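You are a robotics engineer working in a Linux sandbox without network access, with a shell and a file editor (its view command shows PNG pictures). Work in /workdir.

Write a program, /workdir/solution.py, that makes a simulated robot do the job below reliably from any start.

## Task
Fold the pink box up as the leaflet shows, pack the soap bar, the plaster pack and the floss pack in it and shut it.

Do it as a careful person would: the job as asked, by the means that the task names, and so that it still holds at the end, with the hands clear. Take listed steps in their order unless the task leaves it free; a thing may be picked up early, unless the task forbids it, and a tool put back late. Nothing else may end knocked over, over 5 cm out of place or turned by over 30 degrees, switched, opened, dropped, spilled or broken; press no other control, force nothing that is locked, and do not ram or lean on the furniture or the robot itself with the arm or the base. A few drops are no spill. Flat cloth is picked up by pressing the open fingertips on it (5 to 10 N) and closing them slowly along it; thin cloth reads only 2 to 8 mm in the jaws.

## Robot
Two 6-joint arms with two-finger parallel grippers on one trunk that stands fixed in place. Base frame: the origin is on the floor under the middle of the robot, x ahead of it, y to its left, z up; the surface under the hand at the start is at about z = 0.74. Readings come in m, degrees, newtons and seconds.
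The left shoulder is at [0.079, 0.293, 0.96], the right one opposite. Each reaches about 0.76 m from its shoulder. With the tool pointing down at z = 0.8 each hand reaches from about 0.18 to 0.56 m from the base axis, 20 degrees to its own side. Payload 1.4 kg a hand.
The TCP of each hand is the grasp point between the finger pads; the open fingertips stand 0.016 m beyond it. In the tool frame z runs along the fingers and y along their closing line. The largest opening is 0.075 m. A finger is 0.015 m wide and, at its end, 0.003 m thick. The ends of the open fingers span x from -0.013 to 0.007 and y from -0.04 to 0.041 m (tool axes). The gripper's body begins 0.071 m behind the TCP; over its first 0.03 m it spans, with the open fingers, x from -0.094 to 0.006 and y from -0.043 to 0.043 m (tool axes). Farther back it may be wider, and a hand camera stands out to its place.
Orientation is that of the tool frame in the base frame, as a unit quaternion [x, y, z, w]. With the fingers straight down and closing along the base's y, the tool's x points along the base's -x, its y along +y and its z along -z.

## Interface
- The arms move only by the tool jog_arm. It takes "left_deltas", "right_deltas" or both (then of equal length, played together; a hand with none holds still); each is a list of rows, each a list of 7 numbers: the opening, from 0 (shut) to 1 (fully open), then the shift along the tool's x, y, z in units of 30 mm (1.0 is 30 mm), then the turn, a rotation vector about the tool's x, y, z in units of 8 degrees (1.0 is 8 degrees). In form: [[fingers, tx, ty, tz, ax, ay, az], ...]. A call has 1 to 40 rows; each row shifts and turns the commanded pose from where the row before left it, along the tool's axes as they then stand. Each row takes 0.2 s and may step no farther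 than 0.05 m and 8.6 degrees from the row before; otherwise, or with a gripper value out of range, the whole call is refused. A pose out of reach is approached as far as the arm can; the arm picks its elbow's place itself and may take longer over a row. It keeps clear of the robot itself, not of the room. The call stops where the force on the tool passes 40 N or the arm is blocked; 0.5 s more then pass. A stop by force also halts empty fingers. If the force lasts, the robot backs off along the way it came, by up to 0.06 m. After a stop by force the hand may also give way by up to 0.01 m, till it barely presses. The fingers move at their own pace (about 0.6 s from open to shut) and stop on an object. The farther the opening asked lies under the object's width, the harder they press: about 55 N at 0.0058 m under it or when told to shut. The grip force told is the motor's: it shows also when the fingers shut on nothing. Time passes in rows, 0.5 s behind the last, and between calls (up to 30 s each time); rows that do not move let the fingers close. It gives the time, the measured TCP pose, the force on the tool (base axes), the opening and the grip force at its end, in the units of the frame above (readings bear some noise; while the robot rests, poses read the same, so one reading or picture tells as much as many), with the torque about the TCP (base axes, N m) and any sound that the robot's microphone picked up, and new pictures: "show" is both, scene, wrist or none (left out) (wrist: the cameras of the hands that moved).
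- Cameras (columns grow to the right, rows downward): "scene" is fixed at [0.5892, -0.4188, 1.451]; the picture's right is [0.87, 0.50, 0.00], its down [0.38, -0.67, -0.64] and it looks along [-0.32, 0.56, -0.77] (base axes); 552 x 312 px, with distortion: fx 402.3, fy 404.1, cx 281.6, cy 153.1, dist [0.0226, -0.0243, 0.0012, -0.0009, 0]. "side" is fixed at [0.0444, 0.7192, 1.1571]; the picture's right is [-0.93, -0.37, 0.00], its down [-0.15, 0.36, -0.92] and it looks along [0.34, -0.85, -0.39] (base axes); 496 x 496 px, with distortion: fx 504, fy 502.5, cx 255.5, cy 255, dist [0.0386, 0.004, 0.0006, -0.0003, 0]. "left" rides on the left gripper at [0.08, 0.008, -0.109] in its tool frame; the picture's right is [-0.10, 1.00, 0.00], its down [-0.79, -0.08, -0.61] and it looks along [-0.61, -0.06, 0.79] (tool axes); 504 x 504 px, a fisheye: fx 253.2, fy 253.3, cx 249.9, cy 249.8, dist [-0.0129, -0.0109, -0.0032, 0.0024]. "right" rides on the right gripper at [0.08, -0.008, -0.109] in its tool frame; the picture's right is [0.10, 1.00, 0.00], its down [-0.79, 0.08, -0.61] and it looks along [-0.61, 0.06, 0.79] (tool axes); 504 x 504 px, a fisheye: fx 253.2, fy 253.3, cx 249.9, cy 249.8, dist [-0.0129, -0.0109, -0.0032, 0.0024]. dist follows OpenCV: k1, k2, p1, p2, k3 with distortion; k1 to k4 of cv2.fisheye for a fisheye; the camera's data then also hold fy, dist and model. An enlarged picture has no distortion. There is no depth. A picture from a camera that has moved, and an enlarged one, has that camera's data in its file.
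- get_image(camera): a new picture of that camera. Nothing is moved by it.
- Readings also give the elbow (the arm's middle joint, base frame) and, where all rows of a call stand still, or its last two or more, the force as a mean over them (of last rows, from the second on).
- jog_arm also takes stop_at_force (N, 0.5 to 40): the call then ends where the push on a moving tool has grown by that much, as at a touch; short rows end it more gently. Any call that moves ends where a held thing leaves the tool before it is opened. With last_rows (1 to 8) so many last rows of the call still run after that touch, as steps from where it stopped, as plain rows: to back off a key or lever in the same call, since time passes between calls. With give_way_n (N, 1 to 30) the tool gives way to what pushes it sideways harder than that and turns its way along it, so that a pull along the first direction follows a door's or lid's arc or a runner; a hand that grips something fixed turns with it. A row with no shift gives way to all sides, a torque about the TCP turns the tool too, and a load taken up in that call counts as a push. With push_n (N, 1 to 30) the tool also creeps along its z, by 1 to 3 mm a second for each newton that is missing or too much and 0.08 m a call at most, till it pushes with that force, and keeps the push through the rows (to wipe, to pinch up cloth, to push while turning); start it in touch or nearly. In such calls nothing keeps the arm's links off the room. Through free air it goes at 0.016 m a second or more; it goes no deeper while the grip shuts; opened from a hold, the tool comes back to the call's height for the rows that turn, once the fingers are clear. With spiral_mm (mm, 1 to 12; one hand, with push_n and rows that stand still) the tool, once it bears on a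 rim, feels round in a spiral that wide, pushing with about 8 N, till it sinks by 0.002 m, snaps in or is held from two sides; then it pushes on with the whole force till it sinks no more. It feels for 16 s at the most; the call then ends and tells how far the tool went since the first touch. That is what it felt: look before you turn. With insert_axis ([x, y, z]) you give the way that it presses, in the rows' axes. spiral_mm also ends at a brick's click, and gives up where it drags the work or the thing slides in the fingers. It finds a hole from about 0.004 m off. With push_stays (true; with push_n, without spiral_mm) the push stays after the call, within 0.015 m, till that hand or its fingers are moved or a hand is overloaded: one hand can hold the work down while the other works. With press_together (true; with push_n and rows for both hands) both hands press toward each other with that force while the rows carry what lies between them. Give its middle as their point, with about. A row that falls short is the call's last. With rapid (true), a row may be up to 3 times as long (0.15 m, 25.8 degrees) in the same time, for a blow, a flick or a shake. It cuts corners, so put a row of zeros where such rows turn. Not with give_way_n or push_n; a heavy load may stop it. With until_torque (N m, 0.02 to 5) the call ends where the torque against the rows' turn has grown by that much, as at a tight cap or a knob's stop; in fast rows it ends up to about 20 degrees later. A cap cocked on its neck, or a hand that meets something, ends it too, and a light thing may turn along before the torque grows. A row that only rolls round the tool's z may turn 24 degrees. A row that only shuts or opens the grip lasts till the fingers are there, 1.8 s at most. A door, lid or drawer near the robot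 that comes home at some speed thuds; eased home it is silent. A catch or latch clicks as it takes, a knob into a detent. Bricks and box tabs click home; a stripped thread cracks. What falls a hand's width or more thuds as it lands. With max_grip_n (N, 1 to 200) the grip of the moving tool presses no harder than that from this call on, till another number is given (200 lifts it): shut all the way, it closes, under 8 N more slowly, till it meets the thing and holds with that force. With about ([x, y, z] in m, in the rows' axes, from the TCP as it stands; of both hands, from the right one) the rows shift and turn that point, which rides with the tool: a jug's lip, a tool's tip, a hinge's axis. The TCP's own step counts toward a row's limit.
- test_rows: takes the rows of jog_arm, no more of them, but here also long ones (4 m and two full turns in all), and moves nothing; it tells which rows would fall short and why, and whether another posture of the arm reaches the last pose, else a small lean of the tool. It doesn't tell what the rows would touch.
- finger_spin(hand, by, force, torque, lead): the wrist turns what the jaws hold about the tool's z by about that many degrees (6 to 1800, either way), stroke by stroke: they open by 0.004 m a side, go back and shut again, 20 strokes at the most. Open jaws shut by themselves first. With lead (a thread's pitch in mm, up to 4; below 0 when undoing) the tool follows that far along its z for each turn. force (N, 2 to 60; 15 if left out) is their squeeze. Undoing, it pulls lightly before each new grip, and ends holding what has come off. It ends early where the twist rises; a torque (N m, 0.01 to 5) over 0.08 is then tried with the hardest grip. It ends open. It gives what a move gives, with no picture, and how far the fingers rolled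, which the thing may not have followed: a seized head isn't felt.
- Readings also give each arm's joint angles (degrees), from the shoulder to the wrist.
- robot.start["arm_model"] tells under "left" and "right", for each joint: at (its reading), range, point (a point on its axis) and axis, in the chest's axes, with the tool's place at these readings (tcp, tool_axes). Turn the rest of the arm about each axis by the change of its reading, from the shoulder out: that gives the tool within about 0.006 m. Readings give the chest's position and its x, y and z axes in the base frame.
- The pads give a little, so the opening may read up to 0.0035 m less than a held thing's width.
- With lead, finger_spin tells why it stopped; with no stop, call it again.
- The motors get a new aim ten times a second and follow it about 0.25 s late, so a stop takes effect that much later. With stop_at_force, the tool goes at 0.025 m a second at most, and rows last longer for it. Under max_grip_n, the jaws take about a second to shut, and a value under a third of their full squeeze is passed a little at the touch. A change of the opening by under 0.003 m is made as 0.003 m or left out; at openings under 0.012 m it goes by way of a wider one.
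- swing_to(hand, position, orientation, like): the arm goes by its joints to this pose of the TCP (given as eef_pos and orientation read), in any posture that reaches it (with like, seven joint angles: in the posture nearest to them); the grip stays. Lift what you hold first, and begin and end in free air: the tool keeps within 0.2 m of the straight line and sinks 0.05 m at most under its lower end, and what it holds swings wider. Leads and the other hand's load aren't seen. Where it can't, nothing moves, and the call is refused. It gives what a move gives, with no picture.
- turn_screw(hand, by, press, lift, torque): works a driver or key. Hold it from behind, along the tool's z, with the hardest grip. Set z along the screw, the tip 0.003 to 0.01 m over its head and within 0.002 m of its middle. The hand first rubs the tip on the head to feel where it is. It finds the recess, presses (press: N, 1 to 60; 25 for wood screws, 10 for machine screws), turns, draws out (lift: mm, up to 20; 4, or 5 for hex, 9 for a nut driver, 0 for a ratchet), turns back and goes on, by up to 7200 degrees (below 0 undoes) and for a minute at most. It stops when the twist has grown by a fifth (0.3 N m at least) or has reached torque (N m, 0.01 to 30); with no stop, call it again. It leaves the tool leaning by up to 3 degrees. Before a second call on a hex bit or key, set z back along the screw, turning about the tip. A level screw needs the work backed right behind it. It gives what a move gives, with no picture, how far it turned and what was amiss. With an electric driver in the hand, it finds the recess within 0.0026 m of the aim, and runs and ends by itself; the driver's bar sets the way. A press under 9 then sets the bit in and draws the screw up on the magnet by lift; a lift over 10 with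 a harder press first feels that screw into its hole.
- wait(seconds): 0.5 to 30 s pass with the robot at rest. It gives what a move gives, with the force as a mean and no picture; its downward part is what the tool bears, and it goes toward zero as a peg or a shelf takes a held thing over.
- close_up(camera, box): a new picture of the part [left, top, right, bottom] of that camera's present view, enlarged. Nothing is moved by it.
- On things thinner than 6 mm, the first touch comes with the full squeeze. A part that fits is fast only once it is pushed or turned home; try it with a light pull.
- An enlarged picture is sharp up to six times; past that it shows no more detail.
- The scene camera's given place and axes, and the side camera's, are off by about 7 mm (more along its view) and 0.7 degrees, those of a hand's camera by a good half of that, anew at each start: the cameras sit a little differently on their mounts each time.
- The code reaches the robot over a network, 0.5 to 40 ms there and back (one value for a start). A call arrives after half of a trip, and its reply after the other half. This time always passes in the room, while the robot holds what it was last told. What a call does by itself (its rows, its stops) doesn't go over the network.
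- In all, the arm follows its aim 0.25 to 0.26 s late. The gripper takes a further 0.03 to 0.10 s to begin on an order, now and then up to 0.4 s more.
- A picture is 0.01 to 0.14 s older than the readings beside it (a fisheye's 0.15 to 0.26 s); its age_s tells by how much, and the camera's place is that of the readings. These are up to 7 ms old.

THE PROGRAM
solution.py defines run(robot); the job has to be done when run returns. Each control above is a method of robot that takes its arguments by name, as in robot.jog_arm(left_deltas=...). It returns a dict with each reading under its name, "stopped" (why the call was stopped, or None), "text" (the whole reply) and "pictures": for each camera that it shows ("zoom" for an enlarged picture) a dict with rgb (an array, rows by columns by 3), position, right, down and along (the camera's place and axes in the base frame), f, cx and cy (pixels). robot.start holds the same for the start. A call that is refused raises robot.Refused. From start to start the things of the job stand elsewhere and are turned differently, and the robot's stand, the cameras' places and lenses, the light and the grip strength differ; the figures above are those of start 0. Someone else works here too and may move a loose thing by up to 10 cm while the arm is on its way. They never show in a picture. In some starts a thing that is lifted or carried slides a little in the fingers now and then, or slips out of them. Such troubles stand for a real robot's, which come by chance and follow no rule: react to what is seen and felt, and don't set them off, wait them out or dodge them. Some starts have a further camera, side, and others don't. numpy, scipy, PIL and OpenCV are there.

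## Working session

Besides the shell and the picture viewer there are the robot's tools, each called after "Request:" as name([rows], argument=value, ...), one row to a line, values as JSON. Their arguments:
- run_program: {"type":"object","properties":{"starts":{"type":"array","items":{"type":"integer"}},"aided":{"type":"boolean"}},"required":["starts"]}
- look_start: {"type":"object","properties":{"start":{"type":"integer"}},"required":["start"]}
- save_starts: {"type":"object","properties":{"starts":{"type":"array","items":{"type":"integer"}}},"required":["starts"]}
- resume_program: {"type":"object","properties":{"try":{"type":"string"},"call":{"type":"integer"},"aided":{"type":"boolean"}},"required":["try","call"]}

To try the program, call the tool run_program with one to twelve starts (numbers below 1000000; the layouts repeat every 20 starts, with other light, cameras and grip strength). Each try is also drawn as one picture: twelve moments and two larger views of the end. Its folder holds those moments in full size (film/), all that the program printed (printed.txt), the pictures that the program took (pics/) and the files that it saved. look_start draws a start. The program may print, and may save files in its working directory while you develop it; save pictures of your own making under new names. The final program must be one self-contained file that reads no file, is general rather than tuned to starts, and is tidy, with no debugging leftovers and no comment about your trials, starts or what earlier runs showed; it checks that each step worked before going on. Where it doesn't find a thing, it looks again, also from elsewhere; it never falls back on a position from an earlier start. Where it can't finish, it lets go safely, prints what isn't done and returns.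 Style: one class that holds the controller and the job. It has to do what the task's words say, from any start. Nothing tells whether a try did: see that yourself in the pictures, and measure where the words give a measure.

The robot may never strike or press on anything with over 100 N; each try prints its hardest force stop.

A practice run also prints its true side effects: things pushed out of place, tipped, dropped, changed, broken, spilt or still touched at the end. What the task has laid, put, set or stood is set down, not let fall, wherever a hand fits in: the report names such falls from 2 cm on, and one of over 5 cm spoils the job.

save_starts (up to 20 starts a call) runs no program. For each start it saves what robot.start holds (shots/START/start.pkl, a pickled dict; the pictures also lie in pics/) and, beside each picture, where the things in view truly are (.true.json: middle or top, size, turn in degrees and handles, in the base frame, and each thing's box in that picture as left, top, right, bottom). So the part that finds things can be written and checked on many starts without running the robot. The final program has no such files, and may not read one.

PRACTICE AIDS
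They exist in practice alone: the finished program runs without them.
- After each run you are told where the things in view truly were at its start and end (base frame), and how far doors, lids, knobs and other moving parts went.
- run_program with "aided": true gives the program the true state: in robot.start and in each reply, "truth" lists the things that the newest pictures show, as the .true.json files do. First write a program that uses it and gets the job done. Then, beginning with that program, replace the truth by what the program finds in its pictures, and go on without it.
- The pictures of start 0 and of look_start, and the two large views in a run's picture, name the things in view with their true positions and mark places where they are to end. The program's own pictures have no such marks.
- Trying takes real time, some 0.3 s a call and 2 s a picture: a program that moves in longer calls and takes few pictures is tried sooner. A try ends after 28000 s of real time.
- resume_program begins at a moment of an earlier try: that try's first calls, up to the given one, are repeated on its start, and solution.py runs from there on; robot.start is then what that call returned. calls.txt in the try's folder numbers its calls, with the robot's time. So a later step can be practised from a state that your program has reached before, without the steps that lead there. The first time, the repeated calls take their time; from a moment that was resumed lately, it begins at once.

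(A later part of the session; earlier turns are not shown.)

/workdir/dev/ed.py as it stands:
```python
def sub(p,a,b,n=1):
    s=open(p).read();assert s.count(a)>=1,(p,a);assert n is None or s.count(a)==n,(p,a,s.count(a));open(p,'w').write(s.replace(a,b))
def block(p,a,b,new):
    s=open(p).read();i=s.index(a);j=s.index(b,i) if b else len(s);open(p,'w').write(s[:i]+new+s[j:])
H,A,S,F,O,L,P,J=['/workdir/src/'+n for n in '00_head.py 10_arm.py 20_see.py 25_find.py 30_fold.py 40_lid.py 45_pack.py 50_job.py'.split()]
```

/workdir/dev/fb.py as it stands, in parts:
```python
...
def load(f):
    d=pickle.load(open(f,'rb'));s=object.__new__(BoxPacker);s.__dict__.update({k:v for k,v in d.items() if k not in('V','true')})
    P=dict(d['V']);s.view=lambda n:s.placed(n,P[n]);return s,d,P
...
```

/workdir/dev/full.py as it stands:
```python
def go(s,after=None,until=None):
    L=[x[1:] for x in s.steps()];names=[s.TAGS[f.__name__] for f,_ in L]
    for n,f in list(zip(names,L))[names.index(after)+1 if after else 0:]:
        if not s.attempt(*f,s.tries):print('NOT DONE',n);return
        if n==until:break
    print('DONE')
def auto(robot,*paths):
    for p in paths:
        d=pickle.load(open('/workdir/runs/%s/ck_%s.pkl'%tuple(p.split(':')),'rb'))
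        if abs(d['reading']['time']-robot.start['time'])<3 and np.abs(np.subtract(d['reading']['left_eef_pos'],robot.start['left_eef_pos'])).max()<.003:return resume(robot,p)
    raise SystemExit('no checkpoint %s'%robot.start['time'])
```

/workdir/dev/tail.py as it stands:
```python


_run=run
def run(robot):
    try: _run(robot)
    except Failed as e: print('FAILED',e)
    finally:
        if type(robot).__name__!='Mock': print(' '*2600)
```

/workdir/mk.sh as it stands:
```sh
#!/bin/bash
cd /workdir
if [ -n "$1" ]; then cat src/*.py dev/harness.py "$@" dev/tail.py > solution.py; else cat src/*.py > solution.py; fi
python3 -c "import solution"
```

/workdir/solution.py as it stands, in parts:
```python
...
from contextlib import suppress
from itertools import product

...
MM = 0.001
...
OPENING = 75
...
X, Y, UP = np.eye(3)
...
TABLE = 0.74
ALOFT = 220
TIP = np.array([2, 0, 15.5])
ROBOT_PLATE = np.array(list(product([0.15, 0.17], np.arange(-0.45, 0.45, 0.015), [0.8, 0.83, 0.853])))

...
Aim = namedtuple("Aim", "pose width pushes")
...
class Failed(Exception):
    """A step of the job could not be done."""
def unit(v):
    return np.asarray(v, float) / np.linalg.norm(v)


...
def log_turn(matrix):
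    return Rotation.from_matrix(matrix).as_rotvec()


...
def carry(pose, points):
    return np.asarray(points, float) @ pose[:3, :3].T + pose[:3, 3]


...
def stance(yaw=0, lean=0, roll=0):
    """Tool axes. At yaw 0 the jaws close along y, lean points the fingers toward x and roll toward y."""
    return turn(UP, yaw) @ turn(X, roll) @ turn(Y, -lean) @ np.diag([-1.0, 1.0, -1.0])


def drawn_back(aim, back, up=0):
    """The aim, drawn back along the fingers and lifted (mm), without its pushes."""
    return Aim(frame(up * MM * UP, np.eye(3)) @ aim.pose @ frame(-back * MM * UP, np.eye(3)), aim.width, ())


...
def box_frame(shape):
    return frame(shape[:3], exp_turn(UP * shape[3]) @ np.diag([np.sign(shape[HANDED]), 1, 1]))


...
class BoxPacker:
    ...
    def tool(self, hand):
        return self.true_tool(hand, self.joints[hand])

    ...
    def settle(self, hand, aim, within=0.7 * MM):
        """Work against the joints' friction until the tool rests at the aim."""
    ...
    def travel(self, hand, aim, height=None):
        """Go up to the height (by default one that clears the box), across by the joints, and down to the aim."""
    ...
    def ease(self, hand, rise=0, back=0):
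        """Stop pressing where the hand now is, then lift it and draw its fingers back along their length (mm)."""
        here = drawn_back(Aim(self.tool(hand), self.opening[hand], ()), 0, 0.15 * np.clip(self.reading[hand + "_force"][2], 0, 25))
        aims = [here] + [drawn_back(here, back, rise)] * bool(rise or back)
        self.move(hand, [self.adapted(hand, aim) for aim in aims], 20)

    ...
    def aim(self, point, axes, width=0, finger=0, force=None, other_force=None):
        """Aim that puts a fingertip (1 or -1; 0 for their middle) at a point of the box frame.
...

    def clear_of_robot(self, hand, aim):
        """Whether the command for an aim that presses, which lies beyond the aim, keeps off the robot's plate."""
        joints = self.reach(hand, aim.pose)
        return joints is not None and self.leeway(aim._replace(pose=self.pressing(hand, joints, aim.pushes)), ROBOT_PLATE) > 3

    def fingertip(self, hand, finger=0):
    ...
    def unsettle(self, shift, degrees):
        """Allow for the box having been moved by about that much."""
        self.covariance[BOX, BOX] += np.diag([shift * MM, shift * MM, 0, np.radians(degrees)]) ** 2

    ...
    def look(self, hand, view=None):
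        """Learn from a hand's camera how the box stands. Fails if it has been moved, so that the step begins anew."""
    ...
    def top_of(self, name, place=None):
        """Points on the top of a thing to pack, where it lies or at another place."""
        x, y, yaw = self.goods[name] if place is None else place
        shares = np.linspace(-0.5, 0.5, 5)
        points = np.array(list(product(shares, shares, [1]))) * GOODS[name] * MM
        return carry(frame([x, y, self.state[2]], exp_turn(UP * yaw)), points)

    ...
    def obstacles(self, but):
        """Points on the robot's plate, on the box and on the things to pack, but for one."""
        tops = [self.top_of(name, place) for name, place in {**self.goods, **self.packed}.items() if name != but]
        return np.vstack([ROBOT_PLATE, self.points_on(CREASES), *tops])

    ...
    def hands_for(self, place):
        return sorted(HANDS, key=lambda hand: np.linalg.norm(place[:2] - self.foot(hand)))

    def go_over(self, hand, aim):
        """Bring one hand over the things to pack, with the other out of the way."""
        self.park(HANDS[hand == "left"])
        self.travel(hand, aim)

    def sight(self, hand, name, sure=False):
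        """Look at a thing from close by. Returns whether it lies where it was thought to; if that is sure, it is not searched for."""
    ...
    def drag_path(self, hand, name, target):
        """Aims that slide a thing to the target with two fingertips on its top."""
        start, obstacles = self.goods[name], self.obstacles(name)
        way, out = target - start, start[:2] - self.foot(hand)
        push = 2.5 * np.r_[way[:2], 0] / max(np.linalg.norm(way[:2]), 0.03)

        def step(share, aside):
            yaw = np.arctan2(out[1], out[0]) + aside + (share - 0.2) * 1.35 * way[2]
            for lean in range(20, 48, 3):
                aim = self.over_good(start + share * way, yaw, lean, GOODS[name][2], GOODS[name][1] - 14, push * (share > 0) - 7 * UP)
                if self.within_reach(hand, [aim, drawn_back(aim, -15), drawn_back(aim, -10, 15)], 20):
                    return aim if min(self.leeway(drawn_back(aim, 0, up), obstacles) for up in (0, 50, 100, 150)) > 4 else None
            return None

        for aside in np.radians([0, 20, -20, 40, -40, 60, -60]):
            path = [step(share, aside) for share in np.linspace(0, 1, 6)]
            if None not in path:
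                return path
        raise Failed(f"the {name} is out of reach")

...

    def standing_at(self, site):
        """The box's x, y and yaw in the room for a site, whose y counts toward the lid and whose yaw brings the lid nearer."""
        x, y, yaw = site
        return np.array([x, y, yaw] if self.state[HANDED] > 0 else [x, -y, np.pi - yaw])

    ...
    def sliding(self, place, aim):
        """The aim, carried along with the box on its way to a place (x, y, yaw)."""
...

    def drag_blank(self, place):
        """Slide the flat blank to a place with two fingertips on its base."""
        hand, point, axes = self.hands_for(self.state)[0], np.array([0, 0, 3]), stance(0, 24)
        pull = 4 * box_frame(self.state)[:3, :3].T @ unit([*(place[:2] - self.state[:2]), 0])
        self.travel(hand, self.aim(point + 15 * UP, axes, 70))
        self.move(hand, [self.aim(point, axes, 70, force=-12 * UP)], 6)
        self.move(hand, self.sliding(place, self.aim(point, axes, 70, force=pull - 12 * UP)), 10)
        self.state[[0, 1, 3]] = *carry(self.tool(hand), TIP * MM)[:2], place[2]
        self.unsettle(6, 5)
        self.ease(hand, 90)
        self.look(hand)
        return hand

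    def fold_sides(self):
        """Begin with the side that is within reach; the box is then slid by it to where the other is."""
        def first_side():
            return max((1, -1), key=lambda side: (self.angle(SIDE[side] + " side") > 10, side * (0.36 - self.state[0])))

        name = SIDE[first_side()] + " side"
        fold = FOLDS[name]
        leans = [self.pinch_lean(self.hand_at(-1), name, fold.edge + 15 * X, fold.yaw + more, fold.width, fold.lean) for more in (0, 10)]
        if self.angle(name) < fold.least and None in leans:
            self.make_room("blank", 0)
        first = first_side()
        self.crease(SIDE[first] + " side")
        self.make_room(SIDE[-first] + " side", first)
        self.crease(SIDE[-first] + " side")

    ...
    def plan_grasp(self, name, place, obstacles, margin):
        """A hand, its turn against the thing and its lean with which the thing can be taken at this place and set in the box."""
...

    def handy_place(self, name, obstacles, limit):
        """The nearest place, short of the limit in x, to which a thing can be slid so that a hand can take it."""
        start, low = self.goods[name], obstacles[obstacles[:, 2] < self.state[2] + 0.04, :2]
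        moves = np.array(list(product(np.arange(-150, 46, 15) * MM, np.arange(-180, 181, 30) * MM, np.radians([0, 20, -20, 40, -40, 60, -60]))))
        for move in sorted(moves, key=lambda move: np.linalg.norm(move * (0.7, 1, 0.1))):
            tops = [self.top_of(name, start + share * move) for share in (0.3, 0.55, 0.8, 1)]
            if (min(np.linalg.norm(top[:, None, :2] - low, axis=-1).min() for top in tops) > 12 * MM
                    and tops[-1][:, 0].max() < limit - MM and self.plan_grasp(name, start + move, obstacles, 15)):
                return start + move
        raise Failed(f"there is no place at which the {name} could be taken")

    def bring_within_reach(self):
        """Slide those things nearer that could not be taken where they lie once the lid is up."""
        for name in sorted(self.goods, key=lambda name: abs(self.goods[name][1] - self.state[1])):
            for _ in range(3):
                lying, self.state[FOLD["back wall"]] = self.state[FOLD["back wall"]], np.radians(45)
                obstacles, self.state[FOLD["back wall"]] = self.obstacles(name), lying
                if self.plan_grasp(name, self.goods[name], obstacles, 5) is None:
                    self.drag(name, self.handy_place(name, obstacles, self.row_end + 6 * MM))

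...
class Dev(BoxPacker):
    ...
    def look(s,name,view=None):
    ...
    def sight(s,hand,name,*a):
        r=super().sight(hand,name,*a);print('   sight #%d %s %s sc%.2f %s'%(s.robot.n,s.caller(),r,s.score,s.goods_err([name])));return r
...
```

```bash
cd /workdir; cat > /tmp/e6.py <<'EOF'
exec(open('dev/ed.py').read())
sub(F, '''        """Aims that slide a thing to the target with two fingertips on its top."""''', '''        """Aims that slide a thing to the target with two fingertips on its top; None if there are none."""''')
block(F, '''            path = [step(share, aside) for share in np.linspace(0, 1, 6)]''', '''    def standing_at(self''', '''            path = list(takewhile(bool, (step(share, aside) for share in np.linspace(0, 1, 6))))
            if len(path) == 6:
                return path
        return None

    def dragging_hand(self, name, target):
        return next((hand for hand in self.hands_for(self.goods[name]) if self.drag_path(hand, name, target)), None)

    def drag(self, name, target):
        """Slide a thing to the target (x, y, yaw); it is left alone if it is found to lie elsewhere than was thought."""
        hand = self.dragging_hand(name, target)
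        if hand is None:
            raise Failed(f"the {name} is out of reach")
        self.go_over(hand, drawn_back(self.drag_path(hand, name, target)[0], 35, 25)._replace(width=OPENING))
        path = self.sight(hand, name) and self.drag_path(hand, name, target)
        if path:
            self.move(hand, [drawn_back(path[0], 0, 10)], 15)
            self.settle(hand, drawn_back(path[0], 0, 10), 1.5 * MM)
            self.move(hand, [drawn_back(path[0], 0)] + path, 8)
            self.goods[name] = np.r_[carry(self.tool(hand), TIP * MM)[:2], target[2]]
            self.ease(hand, 12)
            self.move(hand, [drawn_back(Aim(self.tool(hand), OPENING, ()), 30, 20)])
            self.sight(hand, name)
        return hand

''')
sub(H, 'from itertools import product', 'from itertools import product, takewhile')
block(P, '''    def handy_place(self''', '''    def bring_within_reach''', '''    def handy_place(self, name, obstacles, limit):
        """The nearest place, short of the limit in x, to which a thing can be slid so that a hand can take it."""
        def free(move):
            tops = [self.top_of(name, start + share * move) for share in (0.3, 0.55, 0.8, 1)]
            room = min(np.linalg.norm(top[:, None, :2] - low, axis=-1).min() for top in tops)
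            return room > 12 * MM and tops[-1][:, 0].max() < limit - MM

        start, low = self.goods[name], obstacles[obstacles[:, 2] < self.state[2] + 0.04, :2]
        moves = np.array(list(product(np.arange(-150, 46, 15) * MM, np.arange(-180, 181, 30) * MM, np.radians(ASIDES))))
        places = [start + move for move in sorted(moves, key=lambda move: np.linalg.norm(move * (0.7, 1, 0.1))) if free(move)]
        for margin, place in product((15, 7), places):
            if self.plan_grasp(name, place, obstacles, margin) and self.dragging_hand(name, place):
                return place
        for move in np.array([(-45, 0, 0), (-30, 30, 0), (-30, -30, 0)]) * MM:
            if free(move) and self.dragging_hand(name, start + move):
                return start + move
        raise Failed(f"there is no place at which the {name} could be taken")

''')
sub(F, 'for aside in np.radians([0, 20, -20, 40, -40, 60, -60]):', 'for aside in np.radians(ASIDES):')
sub(H, 'ALOFT = 220\n', 'ALOFT = 220\nASIDES = (0, 20, -20, 40, -40, 60, -60)\n')
block(O, '''    def drag_blank(self''', '''    def fold_sides(self''', '''    def drag_blank(self, place):
        """Slide the flat blank to a place with two fingertips on its base."""
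        hand, point = self.hands_for(self.state)[0], np.array([0, 0, 3])
        pull = 4 * box_frame(self.state)[:3, :3].T @ unit([*(place[:2] - self.state[:2]), 0])
        for axes in [stance(0, lean) for lean in (24, 18, 12, 6, 0)]:
            path = self.sliding(place, self.aim(point, axes, 70, force=pull - 12 * UP))
            if all(self.clear_of_robot(hand, aim, 12) for aim in path):
                break
        self.travel(hand, self.aim(point + 15 * UP, axes, 70))
        self.move(hand, [self.aim(point, axes, 70, force=-12 * UP)], 6)
        start = self.tool(hand)
        self.move(hand, path, 10)
        self.state[:2] = carry(self.tool(hand), TIP * MM)[:2]
        self.state[3] += log_turn(self.tool(hand)[:3, :3] @ start[:3, :3].T)[2]
        self.unsettle(6, 5)
        self.ease(hand, 90)
        self.look(hand)
        return hand

''')
sub(A, 'def clear_of_robot(self, hand, aim):', 'def clear_of_robot(self, hand, aim, margin=3):')
sub(A, 'ROBOT_PLATE) > 3\n', 'ROBOT_PLATE) > margin\n')
EOF
python3 /tmp/e6.py; ./mk.sh; cat > /tmp/d84.py <<'EOF'
import sys,pickle,numpy as np,time,copy
sys.path.insert(0,'/workdir')
from solution import *
np.set_printoptions(precision=0,suppress=True,linewidth=220)
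d=pickle.load(open('runs/%s/ck_lid.pkl'%sys.argv[1],'rb'));rng=np.random.default_rng(0)
for k in range(int(sys.argv[2])):
    s=object.__new__(BoxPacker);s.__dict__.update(copy.deepcopy(d))
    s.state[[0,1,3]]=np.array([.398,-.04,0])+rng.normal(size=3)*[.005,.006,.02]*(k>0)
    for g in s.goods:s.goods[g]=s.goods[g]+rng.normal(size=3)*[.004,.008,.05]*(k>0)
    s.row_end=max(s.top_of(g)[:,0].max() for g in s.goods)
    def drag(name,t):
        print(' ',name[:4],s.dragging_hand(name,t)[0],t*[1000,1000,57.3],end='');s.goods[name]=t+rng.normal(size=3)*[.004,.005,.08]
    s.drag=drag;t=time.time()
    try:s.bring_within_reach()
    except Failed as e:print(' FAILED',e,end='')
    print(' %.0fs'%(time.time()-t),flush=True)
EOF
timeout 500 python3 /tmp/d84.py 078_start84 5
```

```text
  plas l [546. 101. -85.]  plas l [552. 100. -71.]  flos r [585. -97.   2.]  soap l [610. 157. -45.] 92s
  plas l [ 557.  -51. -125.]  flos r [ 617. -125.   23.]  soap l [591. 153. -64.] 69s
  plas l [541.  71. -83.]  flos r [ 595. -124.    3.]  soap l [587. 168. -64.] 65s
  plas l [ 565.  -54. -120.]  flos r [ 625. -132.   25.]  soap l [586. 127. -63.] 65s
  flos r [ 586. -102.   -2.]  plas l [543. 133. -82.]  plas l [542. 128. -78.]  plas l [552. 124. -75.]  soap l [609. 170. -46.] 84s
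```

```bash
cd /workdir; cat > dev/a1.py <<'EOF'
def run(robot):
    s=auto(robot,'078_start90:cal','078_start84:lid');s.tries=3
    if s.robot.n<100:go(s,'cal','sides')
    else:go(s,'lid')
EOF
./mk.sh dev/full.py dev/a1.py
```

```text
(no output)
```

Request:
resume_program(try="078_start90", call=56, aided=true)

```text
start 90: the program ran to its end; ended at 374 s after 178 calls; force stops 0; side effects: none; picture: runs/079_start90/film.png
truly, at the start (base frame, m): pink box middle [0.356, -0.039, 0.741], turned 28.0 degrees; soap bar middle [0.549, 0.044, 0.75], turned -102.0 degrees; pink box inside top [0.356, -0.038, 0.743], turned 28.0 degrees; plaster pack middle [0.561, -0.1, 0.749], turned -90.0 degrees; floss pack middle [0.492, -0.272, 0.749], turned 1.0 degrees; pink box back wall middle [0.306, 0.054, 0.741], turned to -0.0 degrees (shut 90.0, open 0.0); pink box left back ear middle [0.209, 0.002, 0.741], turned to 0.0 degrees (shut 90.0, open 0.0); pink box lid middle [0.259, 0.144, 0.741], turned to -0.0 degrees (shut 90.0, open 0.0); pink box left lid wing middle [0.168, 0.099, 0.741], turned to 0.0 degrees (shut 90.0, open 0.0); pink box left front ear middle [0.309, -0.186, 0.741], turned to -0.0 degrees (shut 90.0, open 0.0); pink box left side middle [0.258, -0.092, 0.741], turned to 0.0 degrees (shut 90.0, open 0.0); pink box wall top middle [0.419, -0.158, 0.741], turned to -0.0 degrees (shut 90.0, open 0.0); pink box inner wall middle [0.432, -0.182, 0.741], turned to -0.0 degrees (shut 90.0, open 0.0); pink box right back ear middle [0.405, 0.106, 0.741], turned to 0.0 degrees (shut 90.0, open 0.0); pink box front wall middle [0.406, -0.133, 0.741], turned to -0.0 degrees (shut 90.0, open 0.0); pink box right lid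 wing middle [0.346, 0.194, 0.741], turned to 0.0 degrees (shut 90.0, open 0.0)
truly, at the end (base frame, m): pink box middle [0.371, -0.023, 0.742], turned 3.0 degrees; soap bar middle [0.549, 0.044, 0.75], turned -102.0 degrees; pink box inside top [0.371, -0.021, 0.743], turned 3.0 degrees; plaster pack middle [0.561, -0.1, 0.749], turned -90.0 degrees; floss pack middle [0.492, -0.272, 0.749], turned 1.0 degrees; pink box left front ear middle [0.284, -0.134, 0.766], turned to -1.0 degrees (shut 90.0, open 0.0); pink box left side middle [0.28, -0.027, 0.766], turned to 79.7 degrees (shut 90.0, open 0.0); pink box front wall middle [0.375, -0.129, 0.742], turned to 0.2 degrees (shut 90.0, open 0.0); pink box wall top middle [0.377, -0.157, 0.742], turned to -0.0 degrees (shut 90.0, open 0.0); pink box inner wall middle [0.378, -0.184, 0.742], turned to -0.0 degrees (shut 90.0, open 0.0); pink box left back ear middle [0.275, 0.079, 0.765], turned to -1.1 degrees (shut 90.0, open 0.0); pink box right front ear middle [0.467, -0.126, 0.765], turned to -1.2 degrees (shut 90.0, open 0.0); pink box right side middle [0.462, -0.019, 0.766], turned to 78.6 degrees (shut 90.0, open 0.0); pink box back wall middle [0.366, 0.084, 0.742], turned to 0.0 degrees (shut 90.0, open 0.0); pink box right back ear middle [0.458, 0.087, 0.765], turned to -1.3 degrees (shut 90.0, open 0.0); pink box lid flap middle [0.357, 0.281, 0.742], turned to 0.0 degrees (shut 90.0, open 0.0)
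truly, parts that move: pink box back wall turns from 90 (shut) to 0 (open) degrees: -0 at the start, -0.1 to -0 on the way, 0 at the end; pink box left back ear turns from 90 (shut) to 0 (open) degrees: 0 at the start, -4.5 to 0.2 on the way, -1.1 at the end; pink box lid turns from 90 (shut) to 0 (open) degrees: -0 at the start, -0 to 0.1 on the way, -0 at the end; pink box left lid wing turns from 90 (shut) to 0 (open) degrees: 0 at the start, 0 to 0 on the way, 0 at the end; pink box left front ear turns from 90 (shut) to 0 (open) degrees: -0 at the start, -4.5 to 0.1 on the way, -1 at the end; pink box left side turns from 90 (shut) to 0 (open) degrees: 0 at the start, 0 to 136.7 on the way, 79.7 at the end; pink box wall top turns from 90 (shut) to 0 (open) degrees: -0 at the start, -0 to -0 on the way, -0 at the end; pink box inner wall turns from 90 (shut) to 0 (open) degrees: -0 at the start, -0 to -0 on the way, -0 at the end
```

Request:
resume_program(try="078_start84", call=695, aided=true)

```text
start 84: the program ran to its end; ended at 1482 s after 196 calls; force stops 0; side effects: none; picture: runs/080_start84/film.png
truly, at the start (base frame, m): pink box middle [0.481, -0.008, 0.741], turned 10.0 degrees; soap bar middle [0.652, 0.114, 0.75], turned -86.0 degrees; pink box inside top [0.48, -0.007, 0.743], turned 10.0 degrees; plaster pack middle [0.661, 0.0, 0.749], turned -90.0 degrees; floss pack middle [0.661, -0.11, 0.749], turned -88.0 degrees; pink box left front ear middle [0.389, -0.133, 0.741], turned to -0.0 degrees (shut 90.0, open 0.0); pink box left back ear middle [0.354, 0.077, 0.741], turned to 0.0 degrees (shut 90.0, open 0.0); pink box left lid wing middle [0.346, 0.182, 0.741], turned to 0.0 degrees (shut 90.0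, open 0.0); pink box left side middle [0.371, -0.027, 0.741], turned to 0.0 degrees (shut 90.0, open 0.0); pink box wall top middle [0.503, -0.141, 0.741], turned to -0.0 degrees (shut 90.0, open 0.0); pink box back wall middle [0.463, 0.096, 0.741], turned to -0.0 degrees (shut 90.0, open 0.0); pink box front wall middle [0.499, -0.113, 0.741], turned to -0.0 degrees (shut 90.0, open 0.0); pink box inner wall middle [0.508, -0.168, 0.741], turned to 0.0 degrees (shut 90.0, open 0.0); pink box lid middle [0.446, 0.196, 0.741], turned to 0.0 degrees (shut 90.0, open 0.0); pink box lid flap middle [0.43, 0.291, 0.741], turned to 0.0 degrees (shut 90.0, open 0.0); pink box right lid wing middle [0.545, 0.216, 0.741], turned to 0.0 degrees (shut 90.0, open 0.0)
truly, at the end (base frame, m): pink box middle [0.4, -0.044, 0.741], turned -1.0 degrees; soap bar middle [0.396, -0.001, 0.753], turned -2.0 degrees; pink box inside top [0.4, -0.043, 0.743], turned -1.0 degrees; plaster pack middle [0.365, -0.071, 0.752], turned -179.0 degrees; floss pack middle [0.439, -0.073, 0.752], turned -90.0 degrees; thread guard middle [0.387, -0.437, 0.762], turned 0.0 degrees; thread guard middle [0.387, -0.523, 0.762], turned 0.0 degrees; guard board middle [0.43, -0.48, 0.752], turned -90.0 degrees; thread guard middle [0.473, -0.437, 0.756], turned 0.0 degrees; pink box wall top middle [0.399, -0.123, 0.791], turned to 82.6 degrees (shut 90.0, open 0.0); pink box left front ear middle [0.341, -0.121, 0.766], turned to 89.6 degrees (shut 90.0, open 0.0); thread guard middle [0.473, -0.523, 0.756], turned 0.0 degrees; pink box front wall middle [0.398, -0.126, 0.766], turned to 89.5 degrees (shut 90.0, open 0.0); pink box inner wall middle [0.399, -0.119, 0.767], turned to 96.5 degrees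 (shut 90.0, open 0.0); pink box lid flap middle [0.399, -0.114, 0.764], turned to 84.8 degrees (shut 90.0, open 0.0); pink box right front ear middle [0.456, -0.124, 0.766], turned to 89.6 degrees (shut 90.0, open 0.0)
truly, parts that move: pink box left front ear turns from 90 (shut) to 0 (open) degrees: -0 at the start, -4.1 to 163.7 on the way, 89.6 at the end; pink box left back ear turns from 90 (shut) to 0 (open) degrees: 0 at the start, -4.1 to 166 on the way, 89.6 at the end; pink box left lid wing turns from 90 (shut) to 0 (open) degrees: 0 at the start, 0 to 156.9 on the way, 91.1 at the end; pink box left side turns from 90 (shut) to 0 (open) degrees: 0 at the start, 0 to 136.5 on the way, 89.7 at the end; pink box wall top turns from 90 (shut) to 0 (open) degrees: -0 at the start, -0.3 to 83.6 on the way, 82.6 at the end; pink box back wall turns from 90 (shut) to 0 (open) degrees: -0 at the start, -0.7 to 90.7 on the way, 87.6 at the end; pink box front wall turns from 90 (shut) to 0 (open) degrees: -0 at the start, -0.1 to 90.8 on the way, 89.5 at the end; pink box inner wall turns from 90 (shut) to 0 (open) degrees: 0 at the start, 0 to 126.3 on the way, 96.5 at the end
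```

```bash
cd /workdir; rm -rf src_080; cp -r src src_080; for r in runs/078_start* runs/079_start90 runs/080_start84; do n=$(basename $r); echo "== $n pinches $(grep -c 'look #.* pinch_lift' $r/printed.txt) drags $(grep -c '  drag ' $r/printed.txt) grasps $(grep -c 'sight #.* hover' $r/printed.txt) shifts $(grep -c 'shift to' $r/printed.txt)"; grep -E 'stopped|out of reach|blocked' $r/printed.txt | grep -v 'held thing\|Mishap' | sed -E 's/box\([^)]*\)//; s/ (FS|NS|ff|nf|fb|nb|FW|WT|IW|BW|LID|fw|nw|FL)-?[0-9]+//g; s/right hand out of reach, approached as far as the arm can//; s/left hand out of reach, approached as far as the arm can//' | cut -c1-190 | head -4; grep -E 'look #.* m\[([0-9]{3}|[3-9][0-9])' $r/printed.txt | cut -c1-120 | head -4; done 2>&1 | tr -s ' '
```

```text
== 078_start81 pinches 12 drags 1 grasps 3 shifts 5
976.6 #619 press_on: L[ -3.2 186.8 5.8] w0.0 g38 F[ 0 0 -1] stopped in row 19 (left hand): the arm was blocked; the commanded pose is now the measured one
 look #558 right fold_lid: m[36] err[-5.6 2.2 0. ] 0.9 fw+7 hand[0.1 0.1 0. ]
 look #631 right overfold: m[55, 109] err[-5.2 2. 0. ] 0.2 hand[-0.1 -0.2 0. ]
 look #647 right fold_lid: m[40] err[-6.1 3. 0. ] 0.3 hand[-0. 0.1 0. ]
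 look #672 right grip_wall: m[34] err[-6. 4.1 0. ] 0.3 FW+2 hand[-1.3 1.6 0.1]
== 078_start82 pinches 13 drags 1 grasps 3 shifts 4
 look #103 left press_on: m[57, 57] err[ 2.9 -3. 0. ] -0.3 hand[ 0.7 0.4 -0.3]
 look #646 left overfold: m[51, 53] err[ 5.9 -3.6 0. ] -0.6 fb-2 nb-4 fw-6 hand[ 0. 0.9 -0.1]
 look #662 left fold_lid: m[34] err[ 5.7 -4.7 0. ] -0.5 fb-2 nb-4 fw-6 hand[0. 0. 0.]
 look #686 left grip_wall: m[45, 46] err[ 4. -5.7 0. ] -0.2 fb-2 nb-4 fw-5 hand[-1.2 -1.5 0.4]
== 078_start84 pinches 13 drags 4 grasps 0 shifts 7
1057.4 #666 press_on: R[ -2.6 183.5 5.1] w0.0 g35 F[0 0 1] stopped in row 18 (right hand): the arm was blocked; the commanded pose is now the measured one
 look #115 left press_on: m[55, 55] err[2.9 8. 0. ] 0.7 hand[0.1 0.3 0.1]
 look #197 left press_on: m[58, 58] err[3.9 6.9 0. ] 0.8 hand[0.7 0.3 0. ]
 look #266 left grip_wall: m[37] err[3.8 6.2 0. ] 1.2 fb-4 hand[ 0.4 -0.1 1.3]
 look #371 left grip_wall: m[33] err[4.1 6.2 0. ] 1.0 ff-5 fb-3 nb+4 WT+6 IW-8 hand[ 0.4 0.2 -0.2]
== 078_start86 pinches 12 drags 1 grasps 3 shifts 5
162.9 #103 press_on: L[13.5 59.1 2.1] w0.0 g39 F[ 0 1 21] : row 12 (row 12: the arm would meet the robot's body; short by 0.009 m and 2.0 degrees)
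 look #20 left calibrate: m[37] err[-3.9 4.8 0. ] 0.1 hand[-0.2 -0.4 0.5]
 look #101 left press_on: m[54, 54] err[-4.5 2.5 0. ] -0.7 hand[ 0.2 -0.2 0.3]
 look #108 left press_on: m[66, 65] err[-2.3 0.1 0. ] -0.6 hand[ 0.9 -0.7 0.5]
 look #154 left make_room: m[43, 43] err[-4.6 1.4 0. ] -0.7 hand[-0.6 -0.1 -1.4]
== 078_start88 pinches 14 drags 3 grasps 3 shifts 4
 look #195 left press_on: m[44, 44] err[-5.2 2.9 0. ] 0.5 hand[-0. 0.6 -0.7]
 look #549 left fold_lid: m[37] err[-3.9 4.2 0. ] 1.0 fb-3 nb-4 hand[-0.1 0. -0.1]
 look #633 left overfold: m[30] err[-5.1 5.1 0. ] 1.4 fb-3 nb-4 hand[ 0.2 -0. 0.3]
 look #649 left fold_lid: m[61, 61] err[-6.2 3.9 0. ] 1.2 fb-3 nb-4 hand[ 0.1 -0. -0.1]
== 078_start89 pinches 12 drags 3 grasps 4 shifts 4
 look #457 left overfold: m[30] err[2.7 4.9 0. ] 0.6 nb-5 hand[0.1 0.1 0.5]
 look #535 left fold_lid: m[31] err[2.7 4.6 0. ] 0.5 nb-4 hand[ 0.3 -0.1 0.2]
 look #601 left overfold: m[40, 43] err[2.8 5.2 0. ] 0.8 nb-5 fw+16 hand[-0.4 0.5 -0.1]
 look #617 left fold_lid: m[48, 48] err[2.3 5.1 0. ] 0.8 nb-5 fw+15 hand[0.1 0.1 0. ]
== 078_start90 pinches 0 drags 0 grasps 0 shifts 0
112.4 #66 drag_blank: R[-23. 0.9 1.3] w69.7 g0 F[ 3 -3 16] : row 8 (row 8: the arm would meet the robot's body; short by 0.001 m and 3.0 degrees)
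153.3 #90 drag_blank: R[-23.8 -1.1 0.9] w69.7 g0 F[ 2 -1 17] : row 8 (row 8: the arm would meet the robot's body; short by 0.001 m and 3.0 degrees)
194.0 #114 drag_blank: R[-23.7 -0.9 0.8] w69.9 g0 F[ 2 -1 17] : row 8 (row 8: the arm would meet the robot's body; short by 0.001 m and 3.0 degrees)
235.0 #138 drag_blank: R[-23.3 -0.8 0.7] w69.9 g0 F[ 2 -2 16] : row 9 (row 9: the arm would meet the robot's body; short by 0.001 m and 3.0 degrees)
 look #62 right drag_blank: m[49, 2] err[-4.3 -6.1 0. ] -1.6 hand[-0.5 -0.7 -0.8]
 look #69 right drag_blank: m[75, 2] err[-4.9 -5.4 0. ] -1.7 hand[ 0.1 -0.1 -0.4]
 look #93 right drag_blank: m[76, 2] err[-4.8 -5. 0. ] -1.6 hand[-0.3 -0.2 -0.5]
 look #117 right drag_blank: m[74, 2] err[-4.8 -4.8 0. ] -0.7 hand[ 0. -0. -0.3]
== 078_start91 pinches 13 drags 2 grasps 4 shifts 7
703.2 #459 insist: R[-73.3 -81.3 37.2] w8.4 g45 F[0 0 0] stopped in row 1 (right hand): the arm was blocked (hand on something outside); the commanded pose is now the measured one
 look #511 left start_fold: m[46, 46] err[-1.4 1. 0. ] 0.4 fb-2 nb+4 WT+2 hand[-0. -0.4 0.3]
 look #534 left start_fold: m[43, 43] err[-1.2 1.6 0. ] 0.3 fb-2 nb+4 WT+2 hand[-0.1 -0.1 0.1]
 look #622 left fold_lid: m[32] err[-2.9 1.5 0. ] -0.7 WT+3 IW-2 hand[ 0.2 -0.1 0.1]
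 look #691 left overfold: m[45, 45] err[-3. 1.7 0. ] 0.3 WT+3 IW-2 hand[0.2 0. 0. ]
== 078_start93 pinches 13 drags 3 grasps 3 shifts 5
 look #301 right pinch_lift: m[37] err[ 5.2 -6.4 0. ] -1.8 ff-8 nf-5 fb-5 hand[-0.1 0. -0.4]
 look #322 right pinch_lift: m[36] err[ 7. -6.5 0. ] -1.8 ff-8 nf-4 fb-4 WT+3 IW-3 hand[0.7 0.1 0.1]
 look #340 right start_fold: m[35] err[ 6.5 -6.2 0. ] -1.8 ff-7 nf-3 fb-3 WT+5 IW-7 hand[ 0.1 -0. -0.5]
 look #343 right pinch_lift: m[35] err[ 6.3 -6.3 0. ] -1.7 ff-7 nf-3 fb-3 WT+5 IW-6 hand[ 0.2 -0.2 0.2]
== 078_start96 pinches 14 drags 4 grasps 3 shifts 4
 look #577 left fold_lid: m[31] err[2.2 0.8 0. ] 0.8 nb-6 fw-8 hand[0. 0.1 0. ]
 look #586 left overfold: m[30] err[2.9 1. 0. ] 1.0 nb-6 fw-8 hand[0. 0.3 0.2]
 look #602 left fold_lid: m[31] err[2.8 0.6 0. ] -0.0 nb-6 fw-8 hand[0.1 0. 0.1]
 look #671 left overfold: m[45, 45] err[3.8 0.6 0. ] 0.7 nb-6 fw-6 hand[ 0. 0.6 -0.1]
== 078_start98 pinches 12 drags 2 grasps 3 shifts 4
 look #334 right hook_inner_wall: m[31] err[-10.6 -4.9 0. ] -0.9 fb-2 nb-5 hand[ 0.1 0.1 -0.1]
 look #595 left overfold: m[42, 42] err[-9.4 -3.9 0. ] -1.3 nb-5 hand[0.3 0.1 0.1]
 look #611 left fold_lid: m[60, 60] err[-10.4 -3.9 0. ] -1.3 nb-5 hand[ 0. -0. -0.]
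 look #638 left grip_wall: m[31] err[-9.7 -5.5 0. ] -0.9 nb-5 hand[-0.9 -1.5 0.3]
== 078_start99 pinches 13 drags 0 grasps 4 shifts 6
 look #103 left press_on: m[32] err[-1.3 -7. 0. ] -1.9 hand[-0. -0.6 0.4]
 look #180 left press_on: m[69, 69] err[-3.8 -8.9 0. ] -2.0 FS+2 hand[-0.2 -0.8 -0. ]
 look #234 left fold_ear: m[56, 56] err[-3.2 -8.1 0. ] -1.9 hand[ 0. 0.1 -0. ]
 look #238 left grip_wall: m[36] err[-2.7 -8.3 0. ] -2.1 hand[ 1.2 -0. 0.6]
== 079_start90 pinches 5 drags 0 grasps 0 shifts 1
 look #62 right drag_blank: m[140, 2] err[-3.9 -5.4 0. ] -1.0 hand[-0. -0.4 -0.6]
 look #69 right drag_blank: m[130, 2] err[-4. -6.5 0. ] -1.1 hand[-0.1 -0.7 -0.4]
== 080_start84 pinches 0 drags 4 grasps 4 shifts 1
 look #762 left grip_wall: m[44, 44] err[1.7 4.5 0. ] 0.7 IW+2 hand[-0.9 -2.4 0.7]
 look #821 right put_in: m[43, 46] err[1.6 5.4 0. ] 0.6 hand[-0.3 -0.4 -0.7]
 look #828 right put_in: m[50, 53] err[1.5 8.2 0. ] 0.6 hand[0.1 1.1 0.2]
 look #832 left hover: m[53, 51] err[1.7 8.1 0. ] 0.6 hand[-1. -0. -0.6]
```

```bash
cd /workdir; ls pics | head -60 | tr '\n' ' '; ls -d runs/00* | head -20 | tr '\n' ' '
```

```text
m.png m1.png rect.png scenes.png runs/002_start1 runs/003_start0 runs/004_start11 runs/005_start9 runs/006_start5 runs/007_start5 runs/008_start5 runs/009_start5 
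```

```bash
cd /workdir; ls runs | head -5; ls runs/001* runs/002_start1 2>/dev/null | head -20
```

```text
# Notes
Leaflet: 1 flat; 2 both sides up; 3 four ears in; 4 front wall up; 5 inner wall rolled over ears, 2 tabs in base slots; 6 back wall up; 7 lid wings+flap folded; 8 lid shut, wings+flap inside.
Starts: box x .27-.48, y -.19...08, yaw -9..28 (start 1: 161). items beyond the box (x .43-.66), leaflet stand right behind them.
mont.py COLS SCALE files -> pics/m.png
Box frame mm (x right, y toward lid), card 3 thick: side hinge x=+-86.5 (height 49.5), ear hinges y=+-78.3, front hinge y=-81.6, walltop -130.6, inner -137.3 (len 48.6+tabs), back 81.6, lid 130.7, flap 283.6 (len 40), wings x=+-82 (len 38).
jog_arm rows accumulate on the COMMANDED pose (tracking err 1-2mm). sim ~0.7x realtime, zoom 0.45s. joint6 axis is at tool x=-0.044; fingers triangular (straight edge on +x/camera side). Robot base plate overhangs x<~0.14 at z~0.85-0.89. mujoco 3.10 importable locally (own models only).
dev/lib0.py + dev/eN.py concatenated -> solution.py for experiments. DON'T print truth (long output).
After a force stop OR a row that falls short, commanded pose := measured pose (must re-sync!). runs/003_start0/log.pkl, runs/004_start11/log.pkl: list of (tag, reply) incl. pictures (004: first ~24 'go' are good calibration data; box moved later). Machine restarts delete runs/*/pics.
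002_start1
003_start0
004_start11
005_start9
006_start5
runs/002_start1:
calls.txt
film.png
printed.txt
solution.py
```

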